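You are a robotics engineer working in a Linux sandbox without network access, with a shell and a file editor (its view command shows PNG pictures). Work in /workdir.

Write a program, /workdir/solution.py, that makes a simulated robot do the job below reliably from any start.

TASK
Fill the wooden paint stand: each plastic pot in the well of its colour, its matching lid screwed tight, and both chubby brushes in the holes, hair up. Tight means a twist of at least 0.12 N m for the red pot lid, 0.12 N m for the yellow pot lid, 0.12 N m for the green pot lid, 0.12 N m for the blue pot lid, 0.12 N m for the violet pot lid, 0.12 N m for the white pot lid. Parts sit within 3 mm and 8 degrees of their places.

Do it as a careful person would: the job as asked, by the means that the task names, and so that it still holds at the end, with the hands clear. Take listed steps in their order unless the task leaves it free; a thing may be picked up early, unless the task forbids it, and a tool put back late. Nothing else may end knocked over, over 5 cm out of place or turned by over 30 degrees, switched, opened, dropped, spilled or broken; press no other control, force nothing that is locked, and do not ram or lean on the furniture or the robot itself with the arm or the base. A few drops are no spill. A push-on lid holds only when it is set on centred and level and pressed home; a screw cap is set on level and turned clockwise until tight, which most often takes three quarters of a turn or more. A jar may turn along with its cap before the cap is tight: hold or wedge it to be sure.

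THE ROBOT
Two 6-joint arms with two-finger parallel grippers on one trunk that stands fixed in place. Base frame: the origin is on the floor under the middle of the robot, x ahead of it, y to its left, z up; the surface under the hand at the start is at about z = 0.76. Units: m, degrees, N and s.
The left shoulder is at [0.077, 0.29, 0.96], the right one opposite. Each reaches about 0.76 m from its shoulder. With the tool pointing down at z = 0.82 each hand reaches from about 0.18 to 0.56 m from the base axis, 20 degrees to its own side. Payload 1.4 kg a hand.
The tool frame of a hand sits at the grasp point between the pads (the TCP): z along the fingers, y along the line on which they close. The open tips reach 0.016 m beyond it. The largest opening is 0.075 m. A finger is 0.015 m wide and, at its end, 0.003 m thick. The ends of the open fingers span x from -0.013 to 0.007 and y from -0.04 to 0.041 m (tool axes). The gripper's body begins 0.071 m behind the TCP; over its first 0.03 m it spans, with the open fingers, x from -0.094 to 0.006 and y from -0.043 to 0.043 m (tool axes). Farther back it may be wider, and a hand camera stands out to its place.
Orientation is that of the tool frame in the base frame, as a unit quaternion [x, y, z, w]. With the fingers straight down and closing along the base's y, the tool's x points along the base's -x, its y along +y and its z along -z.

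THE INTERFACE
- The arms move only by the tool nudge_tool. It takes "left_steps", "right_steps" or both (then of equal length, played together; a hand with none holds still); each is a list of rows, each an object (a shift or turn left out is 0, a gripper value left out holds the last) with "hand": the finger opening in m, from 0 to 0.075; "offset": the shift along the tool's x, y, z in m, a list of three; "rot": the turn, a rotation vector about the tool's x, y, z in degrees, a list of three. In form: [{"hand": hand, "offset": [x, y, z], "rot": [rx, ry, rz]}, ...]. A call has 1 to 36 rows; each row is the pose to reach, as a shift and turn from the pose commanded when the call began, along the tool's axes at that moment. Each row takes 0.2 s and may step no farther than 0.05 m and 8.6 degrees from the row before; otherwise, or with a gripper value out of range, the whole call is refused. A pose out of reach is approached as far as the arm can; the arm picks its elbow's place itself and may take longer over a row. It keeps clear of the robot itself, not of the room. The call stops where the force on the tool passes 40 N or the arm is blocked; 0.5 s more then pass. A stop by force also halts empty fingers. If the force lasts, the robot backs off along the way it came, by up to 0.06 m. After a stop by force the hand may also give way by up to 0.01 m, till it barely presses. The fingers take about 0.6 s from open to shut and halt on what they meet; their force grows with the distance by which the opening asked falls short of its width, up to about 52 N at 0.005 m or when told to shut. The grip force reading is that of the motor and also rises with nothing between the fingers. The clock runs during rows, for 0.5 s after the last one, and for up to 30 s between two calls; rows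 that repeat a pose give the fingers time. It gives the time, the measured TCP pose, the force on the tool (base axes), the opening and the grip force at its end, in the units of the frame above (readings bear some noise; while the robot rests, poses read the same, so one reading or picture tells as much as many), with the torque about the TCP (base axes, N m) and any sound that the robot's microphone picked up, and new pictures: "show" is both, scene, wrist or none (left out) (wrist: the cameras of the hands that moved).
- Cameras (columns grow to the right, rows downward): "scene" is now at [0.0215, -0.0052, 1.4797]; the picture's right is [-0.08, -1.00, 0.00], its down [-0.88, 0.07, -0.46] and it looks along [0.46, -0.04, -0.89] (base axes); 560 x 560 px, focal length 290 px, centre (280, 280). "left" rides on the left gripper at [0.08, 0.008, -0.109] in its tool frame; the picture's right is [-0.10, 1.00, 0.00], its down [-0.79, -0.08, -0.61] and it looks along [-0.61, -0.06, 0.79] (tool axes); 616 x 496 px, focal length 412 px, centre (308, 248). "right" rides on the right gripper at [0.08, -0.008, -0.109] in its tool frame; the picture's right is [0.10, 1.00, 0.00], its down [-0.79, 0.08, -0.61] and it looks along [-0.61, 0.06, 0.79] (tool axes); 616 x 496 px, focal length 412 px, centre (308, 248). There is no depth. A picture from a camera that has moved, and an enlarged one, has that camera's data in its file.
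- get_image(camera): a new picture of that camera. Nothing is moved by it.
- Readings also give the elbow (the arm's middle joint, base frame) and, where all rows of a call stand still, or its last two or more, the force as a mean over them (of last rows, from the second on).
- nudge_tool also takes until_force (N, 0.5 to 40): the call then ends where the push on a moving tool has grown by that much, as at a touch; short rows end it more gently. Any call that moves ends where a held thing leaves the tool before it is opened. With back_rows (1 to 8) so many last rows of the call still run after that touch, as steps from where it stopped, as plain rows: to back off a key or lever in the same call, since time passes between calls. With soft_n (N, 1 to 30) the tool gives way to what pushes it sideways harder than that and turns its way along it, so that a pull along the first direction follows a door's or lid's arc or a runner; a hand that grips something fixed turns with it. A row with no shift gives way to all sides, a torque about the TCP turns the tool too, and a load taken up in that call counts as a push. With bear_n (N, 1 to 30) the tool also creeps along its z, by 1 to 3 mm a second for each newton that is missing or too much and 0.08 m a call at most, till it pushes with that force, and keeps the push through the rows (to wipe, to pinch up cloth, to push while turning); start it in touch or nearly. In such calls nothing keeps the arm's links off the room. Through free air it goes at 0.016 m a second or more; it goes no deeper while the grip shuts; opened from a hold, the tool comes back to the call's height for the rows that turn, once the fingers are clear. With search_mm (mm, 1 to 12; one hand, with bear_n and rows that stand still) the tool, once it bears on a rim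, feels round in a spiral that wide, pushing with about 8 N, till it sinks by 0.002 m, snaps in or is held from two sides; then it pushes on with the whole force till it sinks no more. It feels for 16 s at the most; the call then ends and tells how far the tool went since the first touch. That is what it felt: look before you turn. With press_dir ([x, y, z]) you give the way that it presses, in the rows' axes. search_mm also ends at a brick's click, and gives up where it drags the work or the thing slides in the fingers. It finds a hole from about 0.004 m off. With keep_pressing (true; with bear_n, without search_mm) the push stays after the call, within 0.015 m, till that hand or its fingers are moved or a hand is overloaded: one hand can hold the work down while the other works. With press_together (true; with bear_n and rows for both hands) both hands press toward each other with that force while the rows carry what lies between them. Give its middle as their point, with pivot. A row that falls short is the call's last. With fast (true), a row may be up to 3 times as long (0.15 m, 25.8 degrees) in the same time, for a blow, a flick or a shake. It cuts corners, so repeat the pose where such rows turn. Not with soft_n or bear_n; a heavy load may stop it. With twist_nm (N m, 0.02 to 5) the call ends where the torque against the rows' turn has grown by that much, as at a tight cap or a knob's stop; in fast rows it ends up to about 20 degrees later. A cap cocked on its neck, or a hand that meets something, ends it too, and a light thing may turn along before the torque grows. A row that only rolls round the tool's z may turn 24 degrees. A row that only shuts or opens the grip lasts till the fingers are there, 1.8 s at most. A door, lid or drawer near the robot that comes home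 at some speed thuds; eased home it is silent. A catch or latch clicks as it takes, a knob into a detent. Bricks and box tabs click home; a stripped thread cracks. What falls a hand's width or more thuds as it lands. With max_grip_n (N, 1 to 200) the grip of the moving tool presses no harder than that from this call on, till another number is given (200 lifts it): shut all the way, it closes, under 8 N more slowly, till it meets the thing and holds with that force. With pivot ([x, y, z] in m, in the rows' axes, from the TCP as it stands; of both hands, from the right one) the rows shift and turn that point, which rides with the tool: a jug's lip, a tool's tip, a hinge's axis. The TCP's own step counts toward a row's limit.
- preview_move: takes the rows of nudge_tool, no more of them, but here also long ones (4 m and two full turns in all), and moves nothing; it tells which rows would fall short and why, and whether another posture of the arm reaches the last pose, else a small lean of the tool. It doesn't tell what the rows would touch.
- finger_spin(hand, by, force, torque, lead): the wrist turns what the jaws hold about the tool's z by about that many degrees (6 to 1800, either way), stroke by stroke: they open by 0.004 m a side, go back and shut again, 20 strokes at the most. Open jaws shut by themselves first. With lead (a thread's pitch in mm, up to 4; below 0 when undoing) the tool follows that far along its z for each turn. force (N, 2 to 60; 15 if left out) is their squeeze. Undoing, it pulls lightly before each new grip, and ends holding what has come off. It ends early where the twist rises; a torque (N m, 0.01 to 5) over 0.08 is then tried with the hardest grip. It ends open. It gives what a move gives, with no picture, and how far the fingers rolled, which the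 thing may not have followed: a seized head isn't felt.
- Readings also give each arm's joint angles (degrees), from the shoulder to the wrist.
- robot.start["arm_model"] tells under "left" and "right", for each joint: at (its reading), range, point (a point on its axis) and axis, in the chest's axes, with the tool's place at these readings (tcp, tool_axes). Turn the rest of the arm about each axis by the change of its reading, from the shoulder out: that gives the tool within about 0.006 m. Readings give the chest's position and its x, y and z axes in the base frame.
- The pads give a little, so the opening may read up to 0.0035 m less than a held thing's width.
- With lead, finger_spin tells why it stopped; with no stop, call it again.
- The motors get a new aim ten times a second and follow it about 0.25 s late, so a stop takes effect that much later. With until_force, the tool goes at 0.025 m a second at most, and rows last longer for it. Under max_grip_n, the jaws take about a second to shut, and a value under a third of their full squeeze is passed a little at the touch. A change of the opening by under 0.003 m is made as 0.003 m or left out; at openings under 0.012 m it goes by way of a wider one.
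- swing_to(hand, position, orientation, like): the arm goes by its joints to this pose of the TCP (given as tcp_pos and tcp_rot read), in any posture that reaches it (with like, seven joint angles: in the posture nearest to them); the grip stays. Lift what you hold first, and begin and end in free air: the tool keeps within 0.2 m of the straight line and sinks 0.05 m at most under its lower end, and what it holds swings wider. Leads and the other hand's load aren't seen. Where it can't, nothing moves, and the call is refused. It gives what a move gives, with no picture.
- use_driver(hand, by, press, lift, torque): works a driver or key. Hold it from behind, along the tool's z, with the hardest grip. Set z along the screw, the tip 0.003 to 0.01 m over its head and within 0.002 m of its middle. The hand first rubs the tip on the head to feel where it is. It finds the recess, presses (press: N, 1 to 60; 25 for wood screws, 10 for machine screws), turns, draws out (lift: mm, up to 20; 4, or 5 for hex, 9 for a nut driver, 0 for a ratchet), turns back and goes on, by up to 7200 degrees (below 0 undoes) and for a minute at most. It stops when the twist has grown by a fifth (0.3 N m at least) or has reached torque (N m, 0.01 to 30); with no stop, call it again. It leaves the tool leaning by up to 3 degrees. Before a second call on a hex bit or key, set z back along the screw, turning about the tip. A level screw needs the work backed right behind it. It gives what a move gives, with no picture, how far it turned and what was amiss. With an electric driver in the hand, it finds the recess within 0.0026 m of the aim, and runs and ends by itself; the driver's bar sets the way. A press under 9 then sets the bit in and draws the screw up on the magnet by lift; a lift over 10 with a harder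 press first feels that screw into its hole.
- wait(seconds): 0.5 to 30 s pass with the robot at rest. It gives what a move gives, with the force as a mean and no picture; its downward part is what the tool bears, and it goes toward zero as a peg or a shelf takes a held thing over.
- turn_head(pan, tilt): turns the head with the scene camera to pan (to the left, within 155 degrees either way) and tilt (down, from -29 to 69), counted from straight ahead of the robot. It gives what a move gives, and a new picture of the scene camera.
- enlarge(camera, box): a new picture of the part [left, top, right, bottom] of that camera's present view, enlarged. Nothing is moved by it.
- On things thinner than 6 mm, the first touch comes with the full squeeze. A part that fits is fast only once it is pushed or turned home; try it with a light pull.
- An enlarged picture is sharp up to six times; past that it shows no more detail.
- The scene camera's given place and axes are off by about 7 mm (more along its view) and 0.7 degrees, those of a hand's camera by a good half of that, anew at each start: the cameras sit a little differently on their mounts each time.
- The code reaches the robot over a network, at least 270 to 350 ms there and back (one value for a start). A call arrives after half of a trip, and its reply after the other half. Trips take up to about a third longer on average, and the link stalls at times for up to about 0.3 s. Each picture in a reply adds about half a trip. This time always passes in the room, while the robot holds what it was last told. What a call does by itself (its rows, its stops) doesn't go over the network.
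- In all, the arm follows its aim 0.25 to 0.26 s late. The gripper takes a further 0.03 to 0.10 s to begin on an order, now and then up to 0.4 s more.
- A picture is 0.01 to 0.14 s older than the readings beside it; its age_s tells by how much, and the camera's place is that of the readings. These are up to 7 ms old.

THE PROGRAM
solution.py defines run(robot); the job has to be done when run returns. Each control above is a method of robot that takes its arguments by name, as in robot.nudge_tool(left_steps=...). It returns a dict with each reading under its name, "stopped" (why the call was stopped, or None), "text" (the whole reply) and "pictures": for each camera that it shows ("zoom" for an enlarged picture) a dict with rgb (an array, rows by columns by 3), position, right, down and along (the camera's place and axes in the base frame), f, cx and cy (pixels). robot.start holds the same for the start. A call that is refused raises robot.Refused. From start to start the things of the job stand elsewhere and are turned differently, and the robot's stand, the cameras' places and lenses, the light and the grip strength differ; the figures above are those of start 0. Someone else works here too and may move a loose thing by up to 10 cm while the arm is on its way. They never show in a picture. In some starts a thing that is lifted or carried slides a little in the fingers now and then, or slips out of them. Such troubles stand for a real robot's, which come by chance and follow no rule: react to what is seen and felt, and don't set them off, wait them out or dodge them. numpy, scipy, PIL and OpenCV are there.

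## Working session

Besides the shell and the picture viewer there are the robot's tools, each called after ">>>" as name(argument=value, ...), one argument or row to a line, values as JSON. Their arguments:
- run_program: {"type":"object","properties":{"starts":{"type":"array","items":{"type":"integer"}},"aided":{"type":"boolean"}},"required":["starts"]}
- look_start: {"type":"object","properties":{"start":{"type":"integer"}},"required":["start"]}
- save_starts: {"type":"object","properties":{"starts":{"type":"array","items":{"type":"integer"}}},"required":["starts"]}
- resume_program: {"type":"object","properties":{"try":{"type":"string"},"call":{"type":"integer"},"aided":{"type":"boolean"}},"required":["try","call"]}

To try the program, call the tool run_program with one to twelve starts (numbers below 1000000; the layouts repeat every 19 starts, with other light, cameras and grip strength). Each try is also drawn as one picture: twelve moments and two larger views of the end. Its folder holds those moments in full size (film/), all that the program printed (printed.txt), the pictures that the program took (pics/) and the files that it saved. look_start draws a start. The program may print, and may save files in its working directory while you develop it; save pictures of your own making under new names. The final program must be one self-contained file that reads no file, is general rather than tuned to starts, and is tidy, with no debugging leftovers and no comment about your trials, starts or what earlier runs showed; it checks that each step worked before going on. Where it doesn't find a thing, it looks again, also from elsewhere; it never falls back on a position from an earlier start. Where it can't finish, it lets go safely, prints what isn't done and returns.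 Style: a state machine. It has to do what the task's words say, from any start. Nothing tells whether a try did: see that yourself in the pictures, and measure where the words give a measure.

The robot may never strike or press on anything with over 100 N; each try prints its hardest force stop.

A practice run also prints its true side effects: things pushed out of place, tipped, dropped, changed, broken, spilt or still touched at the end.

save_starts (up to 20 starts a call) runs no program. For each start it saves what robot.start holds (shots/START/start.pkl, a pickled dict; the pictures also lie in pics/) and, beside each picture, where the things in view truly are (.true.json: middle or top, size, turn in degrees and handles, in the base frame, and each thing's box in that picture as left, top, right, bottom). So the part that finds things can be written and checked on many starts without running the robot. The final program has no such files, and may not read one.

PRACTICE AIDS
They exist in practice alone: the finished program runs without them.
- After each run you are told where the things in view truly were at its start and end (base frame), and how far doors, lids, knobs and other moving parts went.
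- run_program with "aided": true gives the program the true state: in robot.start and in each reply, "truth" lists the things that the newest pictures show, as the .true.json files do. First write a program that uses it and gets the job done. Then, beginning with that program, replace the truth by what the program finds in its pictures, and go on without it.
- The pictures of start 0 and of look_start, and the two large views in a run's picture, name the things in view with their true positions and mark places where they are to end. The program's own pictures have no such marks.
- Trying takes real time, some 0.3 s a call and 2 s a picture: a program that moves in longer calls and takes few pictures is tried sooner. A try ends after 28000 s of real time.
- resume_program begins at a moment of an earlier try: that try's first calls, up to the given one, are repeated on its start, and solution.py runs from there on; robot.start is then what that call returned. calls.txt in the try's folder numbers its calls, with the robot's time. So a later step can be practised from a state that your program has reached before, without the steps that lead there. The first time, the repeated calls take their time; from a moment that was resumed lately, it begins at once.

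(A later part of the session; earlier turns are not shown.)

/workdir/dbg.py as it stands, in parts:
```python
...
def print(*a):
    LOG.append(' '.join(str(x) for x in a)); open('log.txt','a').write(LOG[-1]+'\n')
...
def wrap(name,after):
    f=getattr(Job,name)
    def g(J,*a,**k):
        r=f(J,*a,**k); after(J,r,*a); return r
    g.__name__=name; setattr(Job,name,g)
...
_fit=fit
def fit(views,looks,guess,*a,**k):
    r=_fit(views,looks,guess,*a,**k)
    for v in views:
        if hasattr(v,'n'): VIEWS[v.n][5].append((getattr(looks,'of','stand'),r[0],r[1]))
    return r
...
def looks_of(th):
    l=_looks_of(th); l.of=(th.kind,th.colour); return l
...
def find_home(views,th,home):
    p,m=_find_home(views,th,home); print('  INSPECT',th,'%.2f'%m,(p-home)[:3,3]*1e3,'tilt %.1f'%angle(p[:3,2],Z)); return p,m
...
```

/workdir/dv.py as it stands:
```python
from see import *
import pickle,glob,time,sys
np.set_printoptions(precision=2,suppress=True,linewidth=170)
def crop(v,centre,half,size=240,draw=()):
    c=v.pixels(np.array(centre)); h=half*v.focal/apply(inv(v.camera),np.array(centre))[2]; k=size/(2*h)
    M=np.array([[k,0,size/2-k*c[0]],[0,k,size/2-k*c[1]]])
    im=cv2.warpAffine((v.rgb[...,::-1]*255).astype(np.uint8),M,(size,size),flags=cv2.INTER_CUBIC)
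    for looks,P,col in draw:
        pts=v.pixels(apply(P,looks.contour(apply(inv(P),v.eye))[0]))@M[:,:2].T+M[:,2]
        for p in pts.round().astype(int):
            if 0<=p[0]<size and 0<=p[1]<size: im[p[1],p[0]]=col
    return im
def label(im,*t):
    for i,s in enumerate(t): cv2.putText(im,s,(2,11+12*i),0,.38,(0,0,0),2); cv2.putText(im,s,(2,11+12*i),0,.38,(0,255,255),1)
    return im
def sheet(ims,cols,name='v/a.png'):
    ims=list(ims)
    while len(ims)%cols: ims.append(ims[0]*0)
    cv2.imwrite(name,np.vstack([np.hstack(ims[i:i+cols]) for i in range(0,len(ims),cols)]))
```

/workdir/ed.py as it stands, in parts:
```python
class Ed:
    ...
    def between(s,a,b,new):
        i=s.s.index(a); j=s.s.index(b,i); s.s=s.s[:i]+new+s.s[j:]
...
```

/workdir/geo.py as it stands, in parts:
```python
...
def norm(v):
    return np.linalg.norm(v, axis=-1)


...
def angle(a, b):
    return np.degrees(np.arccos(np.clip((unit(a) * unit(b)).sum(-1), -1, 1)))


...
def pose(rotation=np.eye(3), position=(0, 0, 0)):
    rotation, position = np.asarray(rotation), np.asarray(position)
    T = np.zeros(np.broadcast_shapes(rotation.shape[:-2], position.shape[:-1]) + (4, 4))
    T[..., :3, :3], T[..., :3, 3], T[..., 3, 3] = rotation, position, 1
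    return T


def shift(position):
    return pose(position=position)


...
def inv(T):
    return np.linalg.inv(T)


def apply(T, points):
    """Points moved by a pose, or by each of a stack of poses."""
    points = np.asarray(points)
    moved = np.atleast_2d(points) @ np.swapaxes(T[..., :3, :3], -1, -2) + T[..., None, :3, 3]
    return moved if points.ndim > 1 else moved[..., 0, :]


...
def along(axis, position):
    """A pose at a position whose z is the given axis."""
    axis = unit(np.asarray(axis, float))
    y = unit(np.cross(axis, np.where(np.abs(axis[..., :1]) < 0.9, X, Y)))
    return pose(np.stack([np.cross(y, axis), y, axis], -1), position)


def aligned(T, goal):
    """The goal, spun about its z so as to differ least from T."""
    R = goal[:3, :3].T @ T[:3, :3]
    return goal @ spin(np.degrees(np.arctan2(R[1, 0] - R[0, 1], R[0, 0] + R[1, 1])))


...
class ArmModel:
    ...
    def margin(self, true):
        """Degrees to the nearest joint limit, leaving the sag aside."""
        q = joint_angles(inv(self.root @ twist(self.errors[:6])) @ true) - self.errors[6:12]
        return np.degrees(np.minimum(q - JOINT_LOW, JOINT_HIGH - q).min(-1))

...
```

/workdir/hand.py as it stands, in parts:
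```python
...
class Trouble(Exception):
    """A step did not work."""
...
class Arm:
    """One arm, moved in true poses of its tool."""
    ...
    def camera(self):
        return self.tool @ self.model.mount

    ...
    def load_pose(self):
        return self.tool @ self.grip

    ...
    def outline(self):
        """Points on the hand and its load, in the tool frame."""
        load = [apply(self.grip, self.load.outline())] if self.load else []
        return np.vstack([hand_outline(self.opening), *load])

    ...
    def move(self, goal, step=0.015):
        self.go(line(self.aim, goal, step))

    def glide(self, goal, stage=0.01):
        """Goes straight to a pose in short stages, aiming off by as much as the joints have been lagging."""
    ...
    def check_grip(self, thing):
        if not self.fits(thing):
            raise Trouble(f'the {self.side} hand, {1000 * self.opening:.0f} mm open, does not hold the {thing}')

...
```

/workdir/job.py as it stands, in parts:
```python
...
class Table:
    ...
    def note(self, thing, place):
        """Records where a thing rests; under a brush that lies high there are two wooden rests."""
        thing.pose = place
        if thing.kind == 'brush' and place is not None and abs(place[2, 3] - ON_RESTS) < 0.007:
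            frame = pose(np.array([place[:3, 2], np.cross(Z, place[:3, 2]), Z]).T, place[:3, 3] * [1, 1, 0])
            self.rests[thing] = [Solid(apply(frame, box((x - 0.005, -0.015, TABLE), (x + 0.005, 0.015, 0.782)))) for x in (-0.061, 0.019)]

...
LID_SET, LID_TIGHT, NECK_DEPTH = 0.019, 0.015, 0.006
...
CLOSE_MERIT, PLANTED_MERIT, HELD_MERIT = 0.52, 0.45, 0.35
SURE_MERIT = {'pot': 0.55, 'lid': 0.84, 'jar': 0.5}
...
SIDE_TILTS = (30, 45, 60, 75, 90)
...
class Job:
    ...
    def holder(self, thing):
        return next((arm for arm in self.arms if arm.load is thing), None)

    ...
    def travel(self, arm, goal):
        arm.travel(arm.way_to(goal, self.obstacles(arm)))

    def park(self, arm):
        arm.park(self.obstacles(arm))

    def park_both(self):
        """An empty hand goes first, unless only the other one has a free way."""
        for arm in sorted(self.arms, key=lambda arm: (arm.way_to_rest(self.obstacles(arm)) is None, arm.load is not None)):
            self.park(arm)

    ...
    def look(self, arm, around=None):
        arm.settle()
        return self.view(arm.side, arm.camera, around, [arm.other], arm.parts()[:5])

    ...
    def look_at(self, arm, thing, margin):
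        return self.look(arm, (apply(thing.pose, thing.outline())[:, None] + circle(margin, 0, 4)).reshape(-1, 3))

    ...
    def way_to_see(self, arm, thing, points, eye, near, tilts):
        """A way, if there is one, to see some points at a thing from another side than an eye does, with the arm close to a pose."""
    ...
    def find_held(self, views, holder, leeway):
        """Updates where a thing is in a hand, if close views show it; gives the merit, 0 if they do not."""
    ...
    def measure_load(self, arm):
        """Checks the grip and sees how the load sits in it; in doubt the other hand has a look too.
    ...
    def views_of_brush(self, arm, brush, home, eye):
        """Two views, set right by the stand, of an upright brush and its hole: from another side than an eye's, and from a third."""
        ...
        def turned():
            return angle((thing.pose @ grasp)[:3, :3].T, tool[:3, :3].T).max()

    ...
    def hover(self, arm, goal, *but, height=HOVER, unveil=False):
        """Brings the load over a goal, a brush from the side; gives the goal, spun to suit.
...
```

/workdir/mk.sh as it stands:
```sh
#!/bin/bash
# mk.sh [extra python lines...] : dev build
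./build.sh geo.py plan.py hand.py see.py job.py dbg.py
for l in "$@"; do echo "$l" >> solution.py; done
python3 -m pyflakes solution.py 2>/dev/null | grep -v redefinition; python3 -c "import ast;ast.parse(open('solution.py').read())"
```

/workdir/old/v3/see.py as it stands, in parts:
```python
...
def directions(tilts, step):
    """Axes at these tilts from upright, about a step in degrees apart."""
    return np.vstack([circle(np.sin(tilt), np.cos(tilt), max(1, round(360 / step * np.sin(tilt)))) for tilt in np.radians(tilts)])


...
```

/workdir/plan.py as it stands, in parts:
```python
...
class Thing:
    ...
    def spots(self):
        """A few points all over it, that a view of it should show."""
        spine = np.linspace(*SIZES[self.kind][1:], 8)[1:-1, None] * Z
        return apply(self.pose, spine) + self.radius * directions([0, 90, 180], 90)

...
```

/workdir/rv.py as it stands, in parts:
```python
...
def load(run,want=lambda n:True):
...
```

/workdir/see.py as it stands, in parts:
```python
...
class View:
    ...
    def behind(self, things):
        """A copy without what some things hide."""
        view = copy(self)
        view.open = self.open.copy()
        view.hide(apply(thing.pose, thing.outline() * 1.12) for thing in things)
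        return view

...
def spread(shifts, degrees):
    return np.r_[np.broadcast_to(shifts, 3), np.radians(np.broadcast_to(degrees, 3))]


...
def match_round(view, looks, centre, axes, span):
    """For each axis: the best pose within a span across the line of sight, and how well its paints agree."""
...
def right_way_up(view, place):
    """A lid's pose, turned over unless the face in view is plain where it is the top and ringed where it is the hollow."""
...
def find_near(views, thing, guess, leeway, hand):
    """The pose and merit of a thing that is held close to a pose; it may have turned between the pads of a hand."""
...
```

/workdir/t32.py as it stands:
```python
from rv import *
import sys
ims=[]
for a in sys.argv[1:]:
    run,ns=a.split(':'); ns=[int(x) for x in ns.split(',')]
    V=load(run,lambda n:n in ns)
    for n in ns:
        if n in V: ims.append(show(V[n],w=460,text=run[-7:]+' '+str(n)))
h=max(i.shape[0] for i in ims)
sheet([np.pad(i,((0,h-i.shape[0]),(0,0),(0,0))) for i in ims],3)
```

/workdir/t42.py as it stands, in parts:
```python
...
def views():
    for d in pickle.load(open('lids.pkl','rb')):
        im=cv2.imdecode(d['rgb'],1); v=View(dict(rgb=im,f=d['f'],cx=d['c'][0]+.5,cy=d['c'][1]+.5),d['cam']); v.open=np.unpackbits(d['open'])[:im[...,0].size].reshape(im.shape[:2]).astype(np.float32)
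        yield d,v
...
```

View /workdir/v/a.png

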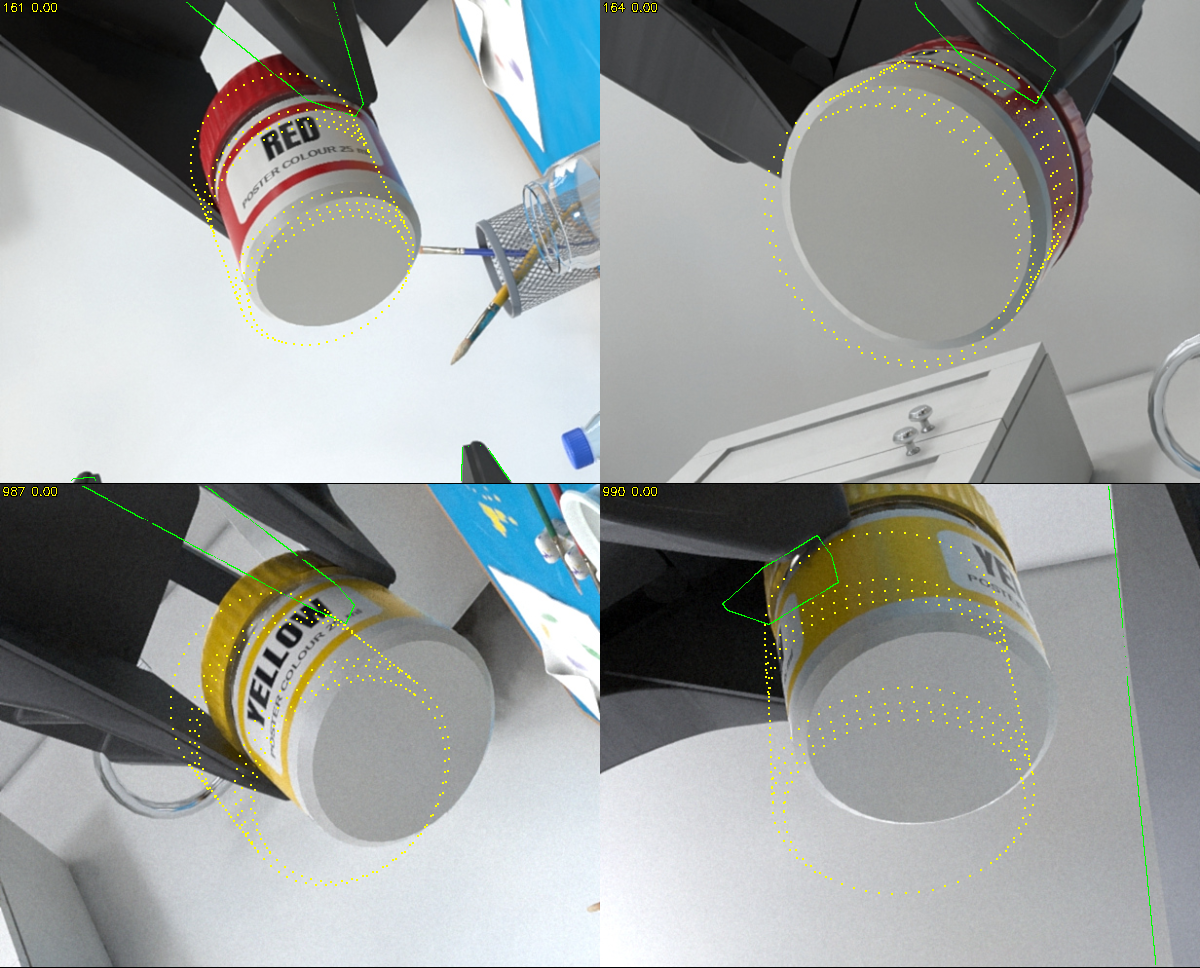

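```bash
cd /workdir; python3 t32.py 053_start124:1318,1322,1333,1337,1341,1345,1377,1381,1437; sed -n '/#1[23][0-9][0-9] plant_brush/,$p' runs/053_start124/log.txt | grep -v INSPECT.*jar | cut -c1-200 | head -70
```

```text
#1272 plant_brush chubby brush t=2410 real=1453
  #1277 rest chubby brush 1  [ 416.9 -186.4  783.5] m0.59 err [ 1.6 -3.7 -0.5] tilt 91/90
  #1280 rest chubby brush 2  [ 416.5 -184.9  784.2] m0.74 err [ 1.3 -2.3  0.2] tilt 90/90
  #1287 take right chubby brush grip [41.2  0.   9.6] lean -90/-0.0 w 10.1
  #1295 held right chubby brush 1  moved [ 1.7  2.8 -2.3] 1.0 deg m0.67 err [-0.5 -3.6 -1.1] tilt 89/90
  #1298 held right chubby brush 2  moved [ 1.6  0.  -1.7] 0.8 deg m0.63 err [ 0.3 -2.   0.8] tilt 90/90
  #1305 take left chubby brush grip [1.2 0.  5.7] lean 52/-0.0 w 10.7
  #1305 met at [-60.5 -27.8 869.4] axis [-0.9  0.5  0. ]
  #1318 anchor [ 1.1 -1.2 -0.6] [0.1 0.1 0.1]
  #1322 anchor [ 0.2 -1.4 -1.1] [ 0.1  0.1 -0.3]
  #1323 held left chubby brush 2  moved [ 0.2 -1.5  1.6] 0.8 deg m0.76 err [ 0.7  1.5 -2.4] tilt 1/1
  #1329 INSERT left chubby brush True [-1.  -0.2 -1.6] tilt 1.0 grip [ 1.4 -1.5  7.3] lean 53/-0.7 w 10.7 lands 6 beside [0. 0.]
  #1333 anchor FAILED
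  #1337 anchor FAILED
  #1341 anchor FAILED
  #1345 anchor FAILED
trouble: the stand is not where it was
#1345 recover chubby brush t=2588 real=1566
#1345 survey chubby brush t=2588 real=1566
  lost []
#1353 plant_brush chubby brush t=2612 real=1586
  #1362 anchor [ 1.2 -1.4 -0.4] [0.1 0.1 0.1]
  #1366 anchor [ 0.4 -1.4 -1.1] [ 0.2  0.1 -0.3]
  #1367 held left chubby brush 2  moved [0.8 0.2 1. ] 0.1 deg m0.74 err [ 1.2  1.2 -1.6] tilt 1/1
  #1372 INSERT left chubby brush True [ 0.7  0.7 -1.6] tilt 0.1 grip [ 2.2 -1.3  8.3] lean 53/-0.6 w 10.5 lands 3 beside [0. 0.]
  #1377 anchor FAILED
  #1381 anchor FAILED
  #1385 anchor FAILED
  #1389 anchor FAILED
trouble: the stand is not where it was
#1389 recover chubby brush t=2703 real=1643
#1389 survey chubby brush t=2703 real=1643
  lost []
#1396 plant_brush chubby brush t=2724 real=1659
  #1405 anchor [ 1.5 -0.9 -0.4] [0.1 0.1 0.1]
  #1409 anchor [ 0.  -1.8 -0.7] [ 0.1  0.2 -0.2]
  #1410 held left chubby brush 2  moved [-0.3  0.5 -0.8] 0.1 deg m0.74 err [ 1.4  1.5 -2. ] tilt 0/0
  #1428 LAG left cmd [ 486.1 -109.8  838.1] read [ 495.5 -115.4  872.7] deg [-2.2  5.  -3.9] q [-58.8  73.6  37.   50.5 -52.1 105.5]
  #1430 INSERT left chubby brush False [-0.5  0.3 36.9] tilt 0.7 grip [ 2.  -0.8  7.5] lean 53/-0.6 w 10.5 lands 6 beside [0. 0.]
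  #1437 anchor [ 1.2 -0.7 -0.6] [0.1 0.2 0.1]
  #1438 SAYS nudge_tool right hand out of reach, approached as far as the arm can: row 21 (row 21: the arm would meet the other arm; short by 0.002 m and 7.0 degrees)
trouble: the right arm fell short
#1438 recover chubby brush t=2821 real=1716
#1438 survey chubby brush t=2821 real=1716
  lost []
#1445 put_aside chubby brush t=2840 real=1732
#1452 survey chubby brush t=2859 real=1741
  lost []
#1457 plant_brush chubby brush t=2867 real=1747
  #1462 rest chubby brush 1  [408.7 181.8 783.8] m0.81 err [-4.6  1.5 -0.2] tilt 93/90
  #1465 rest chubby brush 2  [409.6 181.3 785. ] m0.73 err [-3.6  0.9  1. ] tilt 91/90
  #1472 take left chubby brush grip [42.6  0.  18.7] lean -83/-0.0 w 9.9
  #1480 anchor [-0.  -1.  -0.6] [ 0.2  0.2 -0.1]
  #1484 anchor [-1.2 -0.1 -1. ] [ 0.1  0.1 -0. ]
  #1486 held left chubby brush 2  moved [1.4 0.2 1.4] 0.6 deg m0.93 err [ 2.   0.6 -1.4] tilt 1/1
  #1498 INSERT left chubby brush True [ 2.8 -2.4 -0.1] tilt 1.4 grip [44.   0.2 20.1] lean -82/0.5 w 10.1 lands 8 beside [0. 0.]
  #1502 anchor [-0.1 -0.3 -0.8] [0.3 0.1 0. ]
  #1506 anchor [-1.4  0.1 -1.1] [0.1 0.1 0.1]
  INSPECT chubby brush 0.82 [ 1.6 -2.2 -1.2] tilt 2.3
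  SEATED chubby brush off [-1.  -0.4  1. ] tilt 0
#1511 inspect_brush chubby brush t=2990 real=1815
  #1517 anchor [ 1.5 -2.1 -0.1] [ 0.2  0.1 -0.1]
  #1520 anchor [-0.5  0.5 -0.4] [-0.   0.   0.2]
  INSPECT chubby brush 0.94 [-0.3 -0.1 -1.1] tilt 0.2
#1522 survey chubby brush t=3029 real=1829
  INSPECT chubby brush 0.64 [-1.   0.2 -0.1] tilt 0.4
  lost []
#1525 plant_brush chubby brush t=3029 real=1832
  #1531 rest chubby brush 1  [309.6  -0.2 766.7] m0.79 err [-2.7 -3.6  0.7] tilt 90/90
  #1534 rest chubby brush 2  [310.4  -0.4 766.8] m0.73 err [-1.8 -3.8  0.8] tilt 90/90
```

View /workdir/v/a.png

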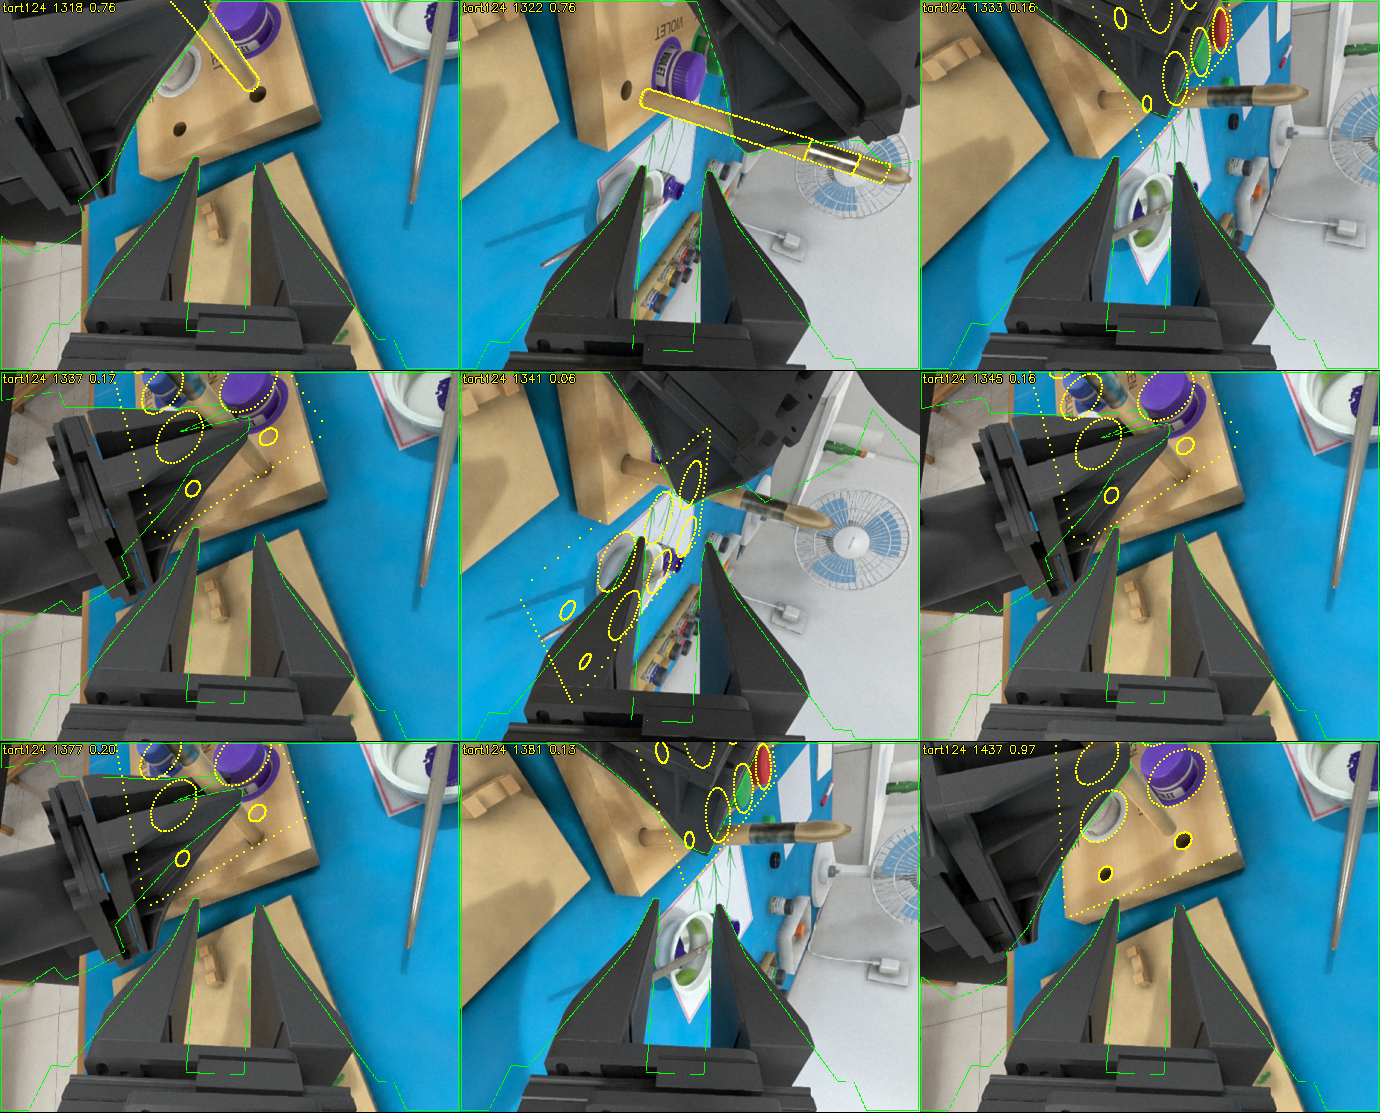

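```bash
cd /workdir; cat > t55.py <<'E'
from dv import *
import glob
rows=[]
for run in sorted(glob.glob('runs/04[89]*')+glob.glob('runs/05*')):
    try: C=pickle.load(open(f'{run}/cases.pkl','rb'))
    except Exception: continue
    for c in C:
        if c[0]=='find_near' and len(c[1])==1 and c[6] and abs(c[4][1][0]-.002)<1e-9 and c[5][0] is not None:
            p=c[5][0]; a=angle(p[:3,2],c[2][0][:3,3]-p[:3,3]); t=angle(p[:3,2],Z)
            rows.append((c[3][0],c[3][1]=='white',a,abs(t-c[6][1]),c[5][1],run[5:],c[1][0]))
for kind in('lid','pot','jar'):
  for white in(False,True):
    for lo,hi in((0,12),(12,20),(20,28),(28,45),(45,120),(120,160),(160,180)):
        e=np.array([r[3] for r in rows if r[0]==kind and r[1]==white and lo<=r[2]<hi])
        if len(e): print(kind,'white' if white else 'colour',lo,hi,len(e),np.percentile(e,[50,90,100]).round(1))
for r in sorted(rows,key=lambda r:-r[3])[:25]: print(r[0],r[1],'%.0f %.0f %.2f'%r[2:5],*r[5:])
E
python3 t55.py
```

```text
lid colour 0 12 4 [0.8 1.6 1.8]
lid colour 12 20 4 [3.2 6.7 7.2]
lid colour 20 28 20 [ 0.9  5.4 14.7]
lid colour 28 45 397 [ 0.9  2.  82.6]
lid colour 45 120 88 [0.5 1.1 2.3]
lid colour 120 160 2 [2.4 2.9 3. ]
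lid white 0 12 7 [11.  13.  13.5]
lid white 28 45 97 [0.7 1.8 3.2]
lid white 45 120 11 [0.2 0.4 0.7]
pot colour 0 12 3 [0.5 1.  1.1]
pot colour 12 20 5 [0.4 0.5 0.5]
pot colour 20 28 4 [0.2 0.7 0.9]
pot colour 28 45 433 [0.9 1.7 3.6]
pot colour 45 120 54 [0.9 2.2 2.6]
pot colour 120 160 3 [0.5 1.8 2.1]
pot colour 160 180 11 [ 1.1 11.2 11.2]
pot white 0 12 1 [19.6 19.6 19.6]
pot white 20 28 5 [ 0.8 12.1 19.6]
pot white 28 45 84 [0.7 1.3 5.5]
pot white 45 120 11 [0.5 0.9 1. ]
jar colour 0 12 9 [17.5 18.8 18.8]
jar colour 12 20 13 [0.5 1.9 2.2]
jar colour 20 28 63 [0.7 4.4 5.4]
jar colour 28 45 771 [0.5 0.9 2.9]
jar colour 45 120 62 [2.1 2.8 3.4]
jar colour 160 180 2 [0.9 1.6 1.7]
jar white 0 12 2 [1.8 2.1 2.2]
jar white 20 28 45 [1.  2.2 5.4]
jar white 28 45 106 [0.6 1.3 8.8]
jar white 45 120 2 [0.5 0.5 0.5]
jar white 160 180 1 [4. 4. 4.]
lid False 44 83 0.78 049_start110 532
lid False 45 73 0.80 049_start110 529
pot True 26 20 0.36 048_start8 983
pot True 10 20 0.64 048_start8 987
jar False 7 19 0.94 051_start113 886
jar False 7 19 0.94 051_start113 886
jar False 7 19 0.94 053_start124 262
jar False 7 18 0.94 053_start124 262
jar False 6 18 0.94 053_start124 271
jar False 7 17 0.92 051_start113 891
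jar False 7 15 0.94 053_start128 265
jar False 7 15 0.94 053_start128 265
lid False 25 15 0.92 051_start115 300
lid False 25 15 0.92 051_start115 300
jar False 7 15 0.90 053_start128 268
lid True 8 13 0.88 053_start125 1259
lid True 8 13 0.88 053_start125 1239
lid True 9 12 0.88 053_start125 1275
pot False 173 11 0.83 053_start133 960
pot False 173 11 0.83 053_start133 960
lid True 4 11 0.96 053_start125 1218
jar True 42 9 0.70 048_start7 1383
lid True 6 8 0.84 053_start125 1221
lid False 19 7 0.91 053_start129 512
lid False 18 6 0.90 053_start129 515
```

```bash
cd /workdir; grep -B6 -A12 "#262 held" runs/053_start124/log.txt | cut -c1-200 | head -40; echo; grep -B4 -A8 "#265 held" runs/053_start128/log.txt | cut -c1-200 | head -20;  python3 t32.py 053_start124:262,271 053_start128:265 051_start113:886 053_start133:960 051_start115:300
```

```text
#232 seat_jar red t=475 real=357
  #236 held right red jar 1  moved [ 0.  -0.   0.1] 0.2 deg m0.82 err [-0.5 -1.4 -3. ] tilt 0/1
  #242 down right [315.3  -1.  779. ]
  #249 rest red jar 1  [313.2  -1.7 780.3] m0.66 err [-2.1 -2.1  1.3] tilt 0/0
  #252 rest red jar 2  [314.2  -1.4 778.4] m0.76 err [-1.1 -1.8 -0.6] tilt 0/0
  #259 take left red jar grip [-2.8  0.  22.3] lean 8/-0.0 w 35.7
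  #262 held left red jar 1  moved [-2.  -0.1 -1. ] 18.0 deg m0.94 err [-3.6 -2.5 -0. ] tilt 18/0
  #266 held left red jar 2  moved [ 1.  -1.1 -0.9] 1.2 deg m0.81 err [-0.9 -1.   0.2] tilt 1/0
  #268 held left red jar 1  moved [-3.2  1.   0.6] 18.1 deg m0.94 err [-3.4 -2.1 -0.6] tilt 19/0
  #271 held left red jar 1  moved [-0.4  0.4 -0.2] 0.2 deg m0.94 err [-2.5 -0.4 -1.6] tilt 0/18
  #273 anchor [-1.2 -1.9  0.1] [-0.2  0.  -0.1]
  #283 INSERT left red jar True [-4.6 -4.1  2.6] tilt 0.3 grip [-5.4  0.3 21.8] lean 26/-0.9 w 35.7 lands 9 beside [0. 0.]
  #284 LAG left cmd [506.4  84.  807.5] read [500.9  77.8 821.9] deg [-0.4 -0.7 -1. ] q [-40.1  51.2  76.4  47.4 -27.   98.4]
  SEATED red jar off [ 0.9 -0.5  0. ] tilt 0
#286 inspect_jar red t=583 real=418
  INSPECT red jar 0.67 [-1.6 -0.6 -0.1] tilt 1.2
#290 survey red t=598 real=424
  INSPECT red jar 0.67 [-2.  -0.2 -0.2] tilt 3.1
  lost []

  #245 down right [281.2   4.5 779. ]
  #252 rest red jar 1  [279.5   6.1 779.4] m0.69 err [-2.7 -0.3  0.4] tilt 0/0
  #255 rest red jar 2  [280.5   6.4 777.5] m0.71 err [-1.7 -0.1 -1.5] tilt 0/0
  #262 take left red jar grip [-1.7 -0.  22.7] lean 8/-0.0 w 35.5
  #265 held left red jar 1  moved [-0.7 -0.1 -1. ] 16.2 deg m0.94 err [-1.5 -1.  -0.1] tilt 16/1
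  #265 held left red jar 1  moved [-0.7 -0.1 -1. ] 16.2 deg m0.94 err [-1.5 -1.  -0.1] tilt 16/1
  #268 held left red jar 1  moved [ 0.1  0.  -0.1] 0.2 deg m0.90 err [-0.3 -0.3 -0.3] tilt 0/15
  #270 anchor [-1.9 -1.6  0.3] [ 0.   0.2 -0.1]
  #280 INSERT left red jar True [-4.6 -3.7  2.4] tilt 0.4 grip [-2.3 -0.  21.6] lean 24/0.0 w 35.5 lands 9 beside [0. 0.]
  SEATED red jar off [-0.1  0.   0. ] tilt 0
#283 inspect_jar red t=568 real=407
  INSPECT red jar 0.65 [-1.4  0.4 -0.1] tilt 0.6
#286 survey red t=577 real=411
  INSPECT red jar 0.68 [-2.1  0.2 -0.1] tilt 2.2
```

View /workdir/v/a.png

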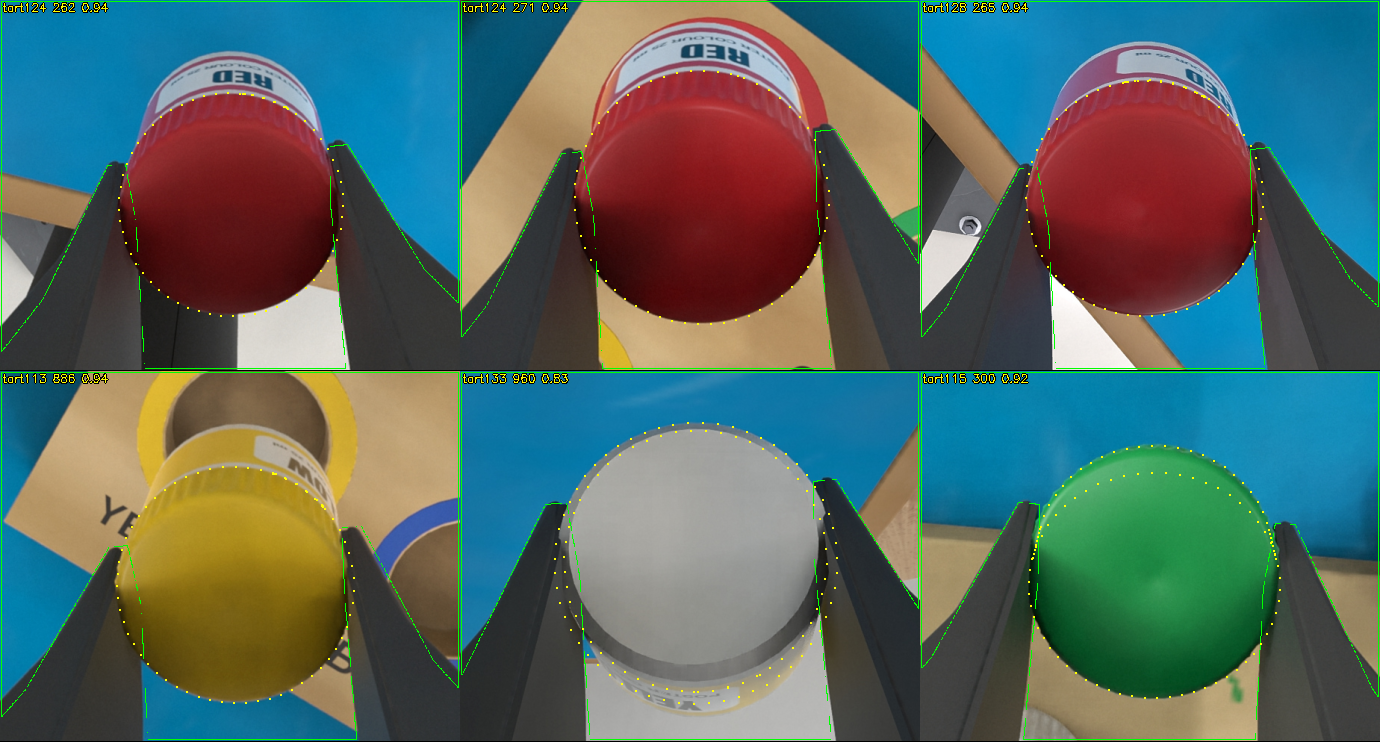

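```bash
cd /workdir; cat > t56.py <<'E'
from dv import *
import glob
rows=[]
for run in sorted(glob.glob('runs/04[89]*')+glob.glob('runs/05*')):
    try: C=pickle.load(open(f'{run}/cases.pkl','rb'))
    except Exception: continue
    for c in C:
        if c[0]=='find_again' and c[5][0] is not None:
            ok=bool(c[6]) and norm(c[5][0][:3,3]-c[6][0])<.014
            rows.append((c[3][0],ok,c[5][1],run[5:],c[1],c[3][1]))
for kind in('lid','pot','jar','brush'):
    a=sorted(r[2] for r in rows if r[0]==kind and r[1]); b=sorted((round(r[2],2),r[3][-8:],r[4][0],r[5]) for r in rows if r[0]==kind and not r[1])
    print(kind,len(a),np.round(a[:8],2),'| false',len(b),b[-5:] if kind!='pot' else '')
E
python3 t56.py
```

```text
lid 602 [0.25 0.29 0.69 0.71 0.71 0.72 0.73 0.75] | false 32 [(np.float64(0.69), '8_start8', 1256, 'white'), (np.float64(0.71), '8_start8', 1094, 'white'), (np.float64(0.71), '8_start8', 1276, 'white'), (np.float64(0.74), '8_start8', 1233, 'white'), (np.float64(0.75), '8_start8', 1283, 'white')]
pot 934 [0.53 0.54 0.55 0.55 0.58 0.58 0.59 0.6 ] | false 326 
jar 208 [0.47 0.49 0.51 0.52 0.54 0.55 0.55 0.57] | false 0 []
brush 198 [0.45 0.52 0.55 0.55 0.55 0.56 0.56 0.56] | false 14 [(np.float64(0.65), 'start103', 1384, 'chubby'), (np.float64(0.68), 'start103', 1361, 'chubby'), (np.float64(0.71), 'start103', 1478, 'chubby'), (np.float64(0.72), 'start103', 1459, 'chubby'), (np.float64(0.87), 'start101', 1815, 'chubby')]
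```

```bash
cd /workdir; cat > t57.py <<'E'
from dv import *
import glob
rows=[];f=[]
for run in sorted(glob.glob('runs/04[89]*')+glob.glob('runs/05*')):
    try: C=pickle.load(open(f'{run}/cases.pkl','rb'))
    except Exception: continue
    for c in C:
        if c[0]=='find_near' and abs(c[4][1][0]-.01)<1e-9: rows.append((round(float(c[5][1]),2),run[5:],c[1],c[3][1]))
        if c[0]=='find_again' and c[3][0]=='lid' and c[5][0] is not None and not(bool(c[6]) and norm(c[5][0][:3,3]-c[6][0])<.014): f.append(round(float(c[5][1]),2))
print(len(rows),sorted(rows)[:10]); print(sorted(f))
E
python3 t57.py
cat > ed5.py <<'E'
from ed import Ed
with Ed('job.py') as e:
    e("CLOSE_MERIT, PLANTED_MERIT, HELD_MERIT = 0.52, 0.45, 0.35\n","PLANTED_MERIT, HELD_MERIT = 0.45, 0.35\nCLOSE_MERIT = {'pot': 0.52, 'lid': 0.58, 'jar': 0.44, 'brush': 0.5}\n")
    e("""        if merit > CLOSE_MERIT:
            place = right_way_up(views[0], place) if thing.kind == 'lid' else place
            stands = thing.kind != 'brush' and angle(place[:3, 2], Z) < 7
            self.table.note(thing, aligned(thing.pose, shift(place[:3, 3]) if stands else place))
        return merit > CLOSE_MERIT
""","""        if merit < CLOSE_MERIT[thing.kind]:
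            return False
        place = right_way_up(views[0], place) if thing.kind == 'lid' else place
        stands = thing.kind != 'brush' and angle(place[:3, 2], Z) < 7
        self.table.note(thing, aligned(thing.pose, shift(place[:3, 3]) if stands else place))
        return True
""")
    e("""    def find_held(self, views, holder, leeway):""","""    def find_held(self, views, holder, leeway, fan=93):""")
    e("find_near(views, thing, holder.load_pose, leeway, holder.tool)","find_near(views, thing, holder.load_pose, leeway, holder.tool, fan)")
    e.between("    def measure_load(self, arm):","    def views_of_brush(",'''    def measure_load(self, arm):
        """Checks the grip and sees how the load sits in it; in doubt, or if it is seen end on, the other hand looks how it leans.

        A brush lies in line with the hand's camera, which cannot tell how it has turned.
        """
        thing, helper, shifts = arm.load, arm.other, [0.002, 0.001, 0.002]
        arm.check_grip(thing)
        thing.pose = arm.load_pose
        if thing.kind == 'brush':
            return
        view = self.look_at(arm, thing, 0.01)
        merit = self.find_held([view], arm, spread(shifts, [1, 5, 1]))
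        place, axis = thing.pose, thing.pose[:3, 2]
        if merit < SURE_MERIT[thing.kind] or angle(axis, arm.load_pose[:3, 2]) > 10 or abs(angle(axis, view.eye - place[:3, 3]) - 90) > 70:
            path = self.way_to_see(helper, thing, thing.spots(), view.eye, helper.tool, SIDE_TILTS)
            if path is not None:
                helper.travel(path)
                if self.find_held([self.look_at(helper, thing, 0.025), view], arm, spread(0.005, 3)):
                    arm.grip = inv(arm.tool) @ thing.pose
                    self.find_held([view], arm, spread(shifts, 1), fan=1)
                    place = thing.pose
                self.park(helper)
        thing.pose, arm.grip = place, inv(arm.tool) @ place

    def pot_hangs_on(self, arm):
        """Sees if the lid in a hand has taken hold of its pot and lifted it; then the load is a jar."""
        lid = Thing('lid', arm.load.colour, arm.load_pose)
        pot = Thing('pot', lid.colour, lid.pose @ shift(-(LID_SET + LID_TIGHT) / 2 * Z))
        view = self.look_at(arm, pot, 0.015).behind([lid])
        if fit([view], looks_of(pot), pot.pose, spread(0.001, 2), reach=0.002)[1] < 0.48:
            return False
        arm.grip = arm.grip @ shift(-LID_TIGHT * Z)
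        arm.load = Thing('jar', lid.colour, arm.load_pose)
        self.table.paints[lid.colour] = [arm.load]
        return True

''')
    e('''    def views_of_brush(self, arm, brush, home, eye):
        """Two views, set right by the stand, of an upright brush and its hole: from another side than an eye's, and from a third."""''',
      '''    def views_of_brush(self, arm, brush, home, eye, exact=True):
        """Two views of an upright brush and its hole: from another side than an eye's, and from a third.

        They are set right by the stand; unless they have to be exact, they also serve if it is hidden.
        """''')
    e("""                view.camera = error @ view.camera
                views.append""","""                view.camera = error @ view.camera
            if error is not None or not exact:
                views.append""")
    e("find_home(self.views_of_brush(arm.other, brush, home, arm.camera[:3, 3]), brush, home)","find_home(self.views_of_brush(arm.other, brush, home, arm.camera[:3, 3], exact=False), brush, home)")
    e("""        arm.glide(thing.pose @ grasp @ shift(-0.035 * Z), 0.02)
        arm.glide(thing.pose @ grasp)
""","""        goal = arm.within_reach(thing.pose @ grasp)
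        arm.glide(goal @ shift(-0.035 * Z), 0.02)
        arm.glide(goal)
""")
    e("""        self.park_both()
        table = self.table
        corners =""","""        self.park_both()
        for arm in self.arms:
            if arm.load and arm.load.kind == 'lid' and arm.load.colour in self.covered:
                self.pot_hangs_on(arm)
        table = self.table
        corners =""")
    e("""            self.measure_load(arm)
            view = self.look(arm, apply(pot.pose, pot.outline() * 1.7)).behind([lid])
""","""            self.measure_load(arm)
            if self.task in self.covered and self.pot_hangs_on(arm):
                return self.stage_pot
            view = self.look(arm, apply(pot.pose, pot.outline() * 1.7)).behind([lid])
""")
    e("if angle(pot.pose[:3, 2], Z) > 15:","if angle(pot.pose[:3, 2], Z) > 30:")
    e("        if merit < CLOSE_MERIT:\n","        if merit < CLOSE_MERIT['lid']:\n")
    e.between("        pot = Thing('pot', jar.colour, shift([*lid.pose[:2, 3], jar.pose[2, 3]]))","        self.measure_load(arm)\n        return self.tighten_lid","""        self.table.paints[self.task] = [Thing('pot', jar.colour, shift([*lid.pose[:2, 3], jar.pose[2, 3]])), lid]
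        arm.move(shift(0.05 * Z) @ arm.aim, 0.006)
        if not self.pot_hangs_on(arm):
            raise Trouble(f'the {lid} has not taken hold')
""")
    e("arm.glide(self.hover(arm, goal, height=0.025) @ inv(arm.grip))","arm.move(self.hover(arm, goal, height=0.025) @ inv(arm.grip), 0.005)")
with Ed('see.py') as e:
    e('''def find_near(views, thing, guess, leeway, hand):
    """The pose and merit of a thing that is held close to a pose; it may have turned between the pads of a hand."""''','''def find_near(views, thing, guess, leeway, hand, fan=93):
    """The pose and merit of a thing that is held close to a pose; it may have turned between the pads of a hand by a fan of degrees."""''')
    e("turned(np.arange(-93, 94, 3.0).reshape(3, -1))","turned(np.linspace(-fan, fan, 63).reshape(3, -1))")
    e("""        places, merits = map(np.concatenate, zip(*(match_round(views[0], looks_of(thing), fan[:, :3, 3].mean(0), fan[:, :3, 2], 0.01)
                                                   for fan in fans)))""","""        matches = [match_round(views[0], looks_of(thing), third[:, :3, 3].mean(0), third[:, :3, 2], 0.01) for third in thirds]
        places, merits = map(np.concatenate, zip(*matches))""")
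    e("        fans = turned(","        thirds = turned(")
with Ed('hand.py') as e:
    e("""    def way_to(self, goal, obstacles, must=False):""",'''    def within_reach(self, tool):
        """A grasp, leant by a few degrees if the joints would meet their limits on the last of the way to it."""
        tools = tool @ along(directions(range(0, 9, 2), 2), np.zeros(3))
        margins = self.model.margin(tools[:, None] @ shift([0 * Z, -0.02 * Z])).min(1)
        return tools[np.minimum(margins, 2).argmax()]

    def way_to(self, goal, obstacles, must=False):''')
with Ed('dbg.py') as e:
    e("wrap('find_held',lambda J,r,views,h,l:","wrap('pot_hangs_on',lambda J,r,arm:print('  #%d HANGS'%J.robot.n,r,'%.2f'%LASTFIT[0]))\nLASTFIT=[0]\nwrap('find_held',lambda J,r,views,h,l:")
    e("    r=_fit(views,looks,guess,*a,**k)\n","    r=_fit(views,looks,guess,*a,**k); LASTFIT[0]=r[1]\n")
    e("MISS={};","""_wr=Arm.within_reach
def within_reach(arm,t):
    r=_wr(arm,t); a=angle(r[:3,2],t[:3,2])
    if a>.5: print('  LEANT %.0f margins %.1f -> %.1f'%(a,arm.model.margin(t),arm.model.margin(r)))
    return r
Arm.within_reach=within_reach
_bear=Arm.check_grip
MISS={};""")
E
python3 ed5.py; ./mk.sh; sed -n '/def screw_lid/,/def tighten_lid/p' job.py; cat ed.py
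```

```text
303 [(0.12, '049_start110', [591], 'violet'), (0.78, '048_start14', [1255], 'white'), (0.79, '049_start101', [1558], 'white'), (0.79, '051_start113', [1266], 'white'), (0.81, '053_start130', [1190], 'white'), (0.82, '048_start17', [1669], 'white'), (0.82, '053_start132', [1166], 'white'), (0.83, '048_start13', [1438], 'white'), (0.83, '049_start101', [1472], 'white'), (0.83, '053_start129', [1175], 'white')]
[0.0, 0.01, 0.01, 0.02, 0.02, 0.1, 0.26, 0.31, 0.34, 0.4, 0.41, 0.44, 0.44, 0.46, 0.47, 0.47, 0.48, 0.48, 0.49, 0.49, 0.49, 0.5, 0.5, 0.55, 0.56, 0.59, 0.62, 0.69, 0.71, 0.71, 0.74, 0.75]
    def screw_lid(self):
        """Screws the lid most of the way on, and sees that the pot comes along when it is lifted."""
        jar = self.table.paints[self.task][0]
        lid = Thing('lid', jar.colour, shift(jar.pose[:3, 3] + LID_SET * Z))
        grasp = pose(DOWN, 0.0115 * Z)
        strokes = {arm: arm.stroke(lid.pose, grasp, self.table.obstacles(jar)) for arm in self.arms}
        arm = max(self.arms, key=lambda arm: min(len(strokes[arm]), 36) - 5 * norm(arm.tool[:3, 3] - lid.pose[:3, 3]))
        stroke = strokes[arm]
        if len(stroke) < 12:
            raise Trouble(f'no hand can turn the {lid}')
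        self.park(arm.other)
        arm.set_opening(lid.opening)
        self.travel(arm, shift(0.045 * Z) @ lid.pose @ stroke[0] @ grasp)
        place, merit = find_near([self.look_at(arm, lid, 0.015)], lid, lid.pose, spread([0.01, 0.01, 0.002], 3), lid.pose @ stroke[0] @ grasp)
        if merit < CLOSE_MERIT['lid']:
            raise Trouble(f'the {lid} is not on its pot')
        lid.pose = shift(place[:3, 3])
        self.twirl(arm, lid, stroke, grasp)
        self.table.paints[self.task] = [Thing('pot', jar.colour, shift([*lid.pose[:2, 3], jar.pose[2, 3]])), lid]
        arm.move(shift(0.05 * Z) @ arm.aim, 0.006)
        if not self.pot_hangs_on(arm):
            raise Trouble(f'the {lid} has not taken hold')
        self.measure_load(arm)
        return self.tighten_lid

    def tighten_lid(self):
class Ed:
    def __init__(s,f): s.f=f; s.s=open(f).read()
    def __enter__(s): return s
    def __call__(s,a,b):
        assert s.s.count(a)==1,(s.f,s.s.count(a),a)
        s.s=s.s.replace(a,b)
    def between(s,a,b,new):
        i=s.s.index(a); j=s.s.index(b,i); s.s=s.s[:i]+new+s.s[j:]
    def __exit__(s,*e):
        if e[0] is None: open(s.f,'w').write(s.s)
```

```bash
cd /workdir; cat > ed5.py <<'E'
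from ed import Ed
with Ed('job.py') as e:
    e("""        self.table.paints[self.task] = [Thing('pot', jar.colour, shift([*lid.pose[:2, 3], jar.pose[2, 3]])), lid]
        arm.move(shift(0.05 * Z) @ arm.aim, 0.006)
        if not self.pot_hangs_on(arm):
""","""        arm.move(shift(0.05 * Z) @ arm.aim, 0.006)
        if not self.pot_hangs_on(arm):
            self.table.paints[self.task] = [Thing('pot', jar.colour, shift([*lid.pose[:2, 3], jar.pose[2, 3]])), lid]
""")
with Ed('dbg.py') as e:
    e("_bear=Arm.check_grip\n","")
    e("wrap('insert',lambda J,r,arm,goal,d,n:print('  #%d INSERT'%J.robot.n,arm.side,arm.load,r,","wrap('insert',lambda J,r,arm,goal,d,n:print('  #%d INSERT'%J.robot.n,arm.side,arm.load,r,'h %.1f'%((GRIPZ[0]-goal[2,3])*1e3),")
    e("MISS={};","""_cg=Arm.check_grip; GRIPZ=[0]
def check_grip(arm,th):
    if arm.load: GRIPZ[0]=arm.load_pose[2,3]
    _cg(arm,th)
Arm.check_grip=check_grip
MISS={};""")
E
python3 ed5.py; ./mk.sh "STOP=lambda J,n:sum(J.troubles.values())>4 or len(J.done)>5" "RESUME='/workdir/runs/053_start133/state_1519_set_lid.pkl'"
```

```text
(no output)
```

>>> resume_program(
  try="053_start133",
  call=1519,
  aided=true,
)

```text
start 133: the program ran to its end; ended at 2935 s after 232 calls; force stops 0; side effects: none; picture: runs/054_start133/film.png
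truly, at the start (base frame, m): red paint pot middle [0.444, 0.357, 0.787], turned 78.0 degrees; yellow paint pot middle [0.299, 0.411, 0.778], turned -172.0 degrees; green paint pot middle [0.281, 0.196, 0.783], turned -61.0 degrees; blue paint pot middle [0.451, 0.202, 0.787], turned 30.0 degrees; violet paint pot middle [0.378, 0.202, 0.787], turned 129.0 degrees; white paint pot middle [0.381, 0.393, 0.783], turned 105.0 degrees; chubby paintbrush middle [0.386, 0.127, 0.784], turned -90.0 degrees; chubby paintbrush middle [0.383, -0.238, 0.784], turned -89.0 degrees; red pot lid middle [0.472, -0.318, 0.774], turned -3.0 degrees; yellow pot lid middle [0.413, -0.477, 0.774], turned -79.0 degrees; green pot lid middle [0.392, -0.396, 0.774], turned -107.0 degrees; blue pot lid middle [0.414, -0.3, 0.774], turned -133.0 degrees; violet pot lid middle [0.482, -0.417, 0.772], turned 2.0 degrees; white pot lid middle [0.295, -0.483, 0.771], turned 77.0 degrees; paint stand middle [0.415, -0.05, 0.774], turned -90.0 degrees; lid board middle [0.384, -0.349, 0.771], turned -89.0 degrees
truly, at the end (base frame, m): red paint pot middle [0.46, 0.037, 0.794], turned 165.0 degrees; yellow paint pot middle [0.389, 0.038, 0.794], turned -172.0 degrees; green paint pot middle [0.461, -0.028, 0.794], turned -54.0 degrees; blue paint pot middle [0.389, -0.028, 0.794], turned -91.0 degrees; violet paint pot middle [0.46, -0.092, 0.794], turned 145.0 degrees; white paint pot middle [0.39, -0.093, 0.794], turned 56.0 degrees; chubby paintbrush middle [0.386, 0.127, 0.784], turned -90.0 degrees; chubby paintbrush middle [0.383, -0.239, 0.784], turned -89.0 degrees; red pot lid middle [0.46, 0.037, 0.809], turned 153.0 degrees; yellow pot lid middle [0.389, 0.038, 0.809], turned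 1.0 degrees; green pot lid middle [0.461, -0.028, 0.809], turned -175.0 degrees; blue pot lid middle [0.389, -0.028, 0.809], turned -16.0 degrees; violet pot lid middle [0.46, -0.092, 0.809], turned -45.0 degrees; white pot lid middle [0.39, -0.093, 0.809], turned 14.0 degrees; lid board middle [0.384, -0.35, 0.771], turned -89.0 degrees
END #1751 t=2935 real=204 done 6 troubles 0
```

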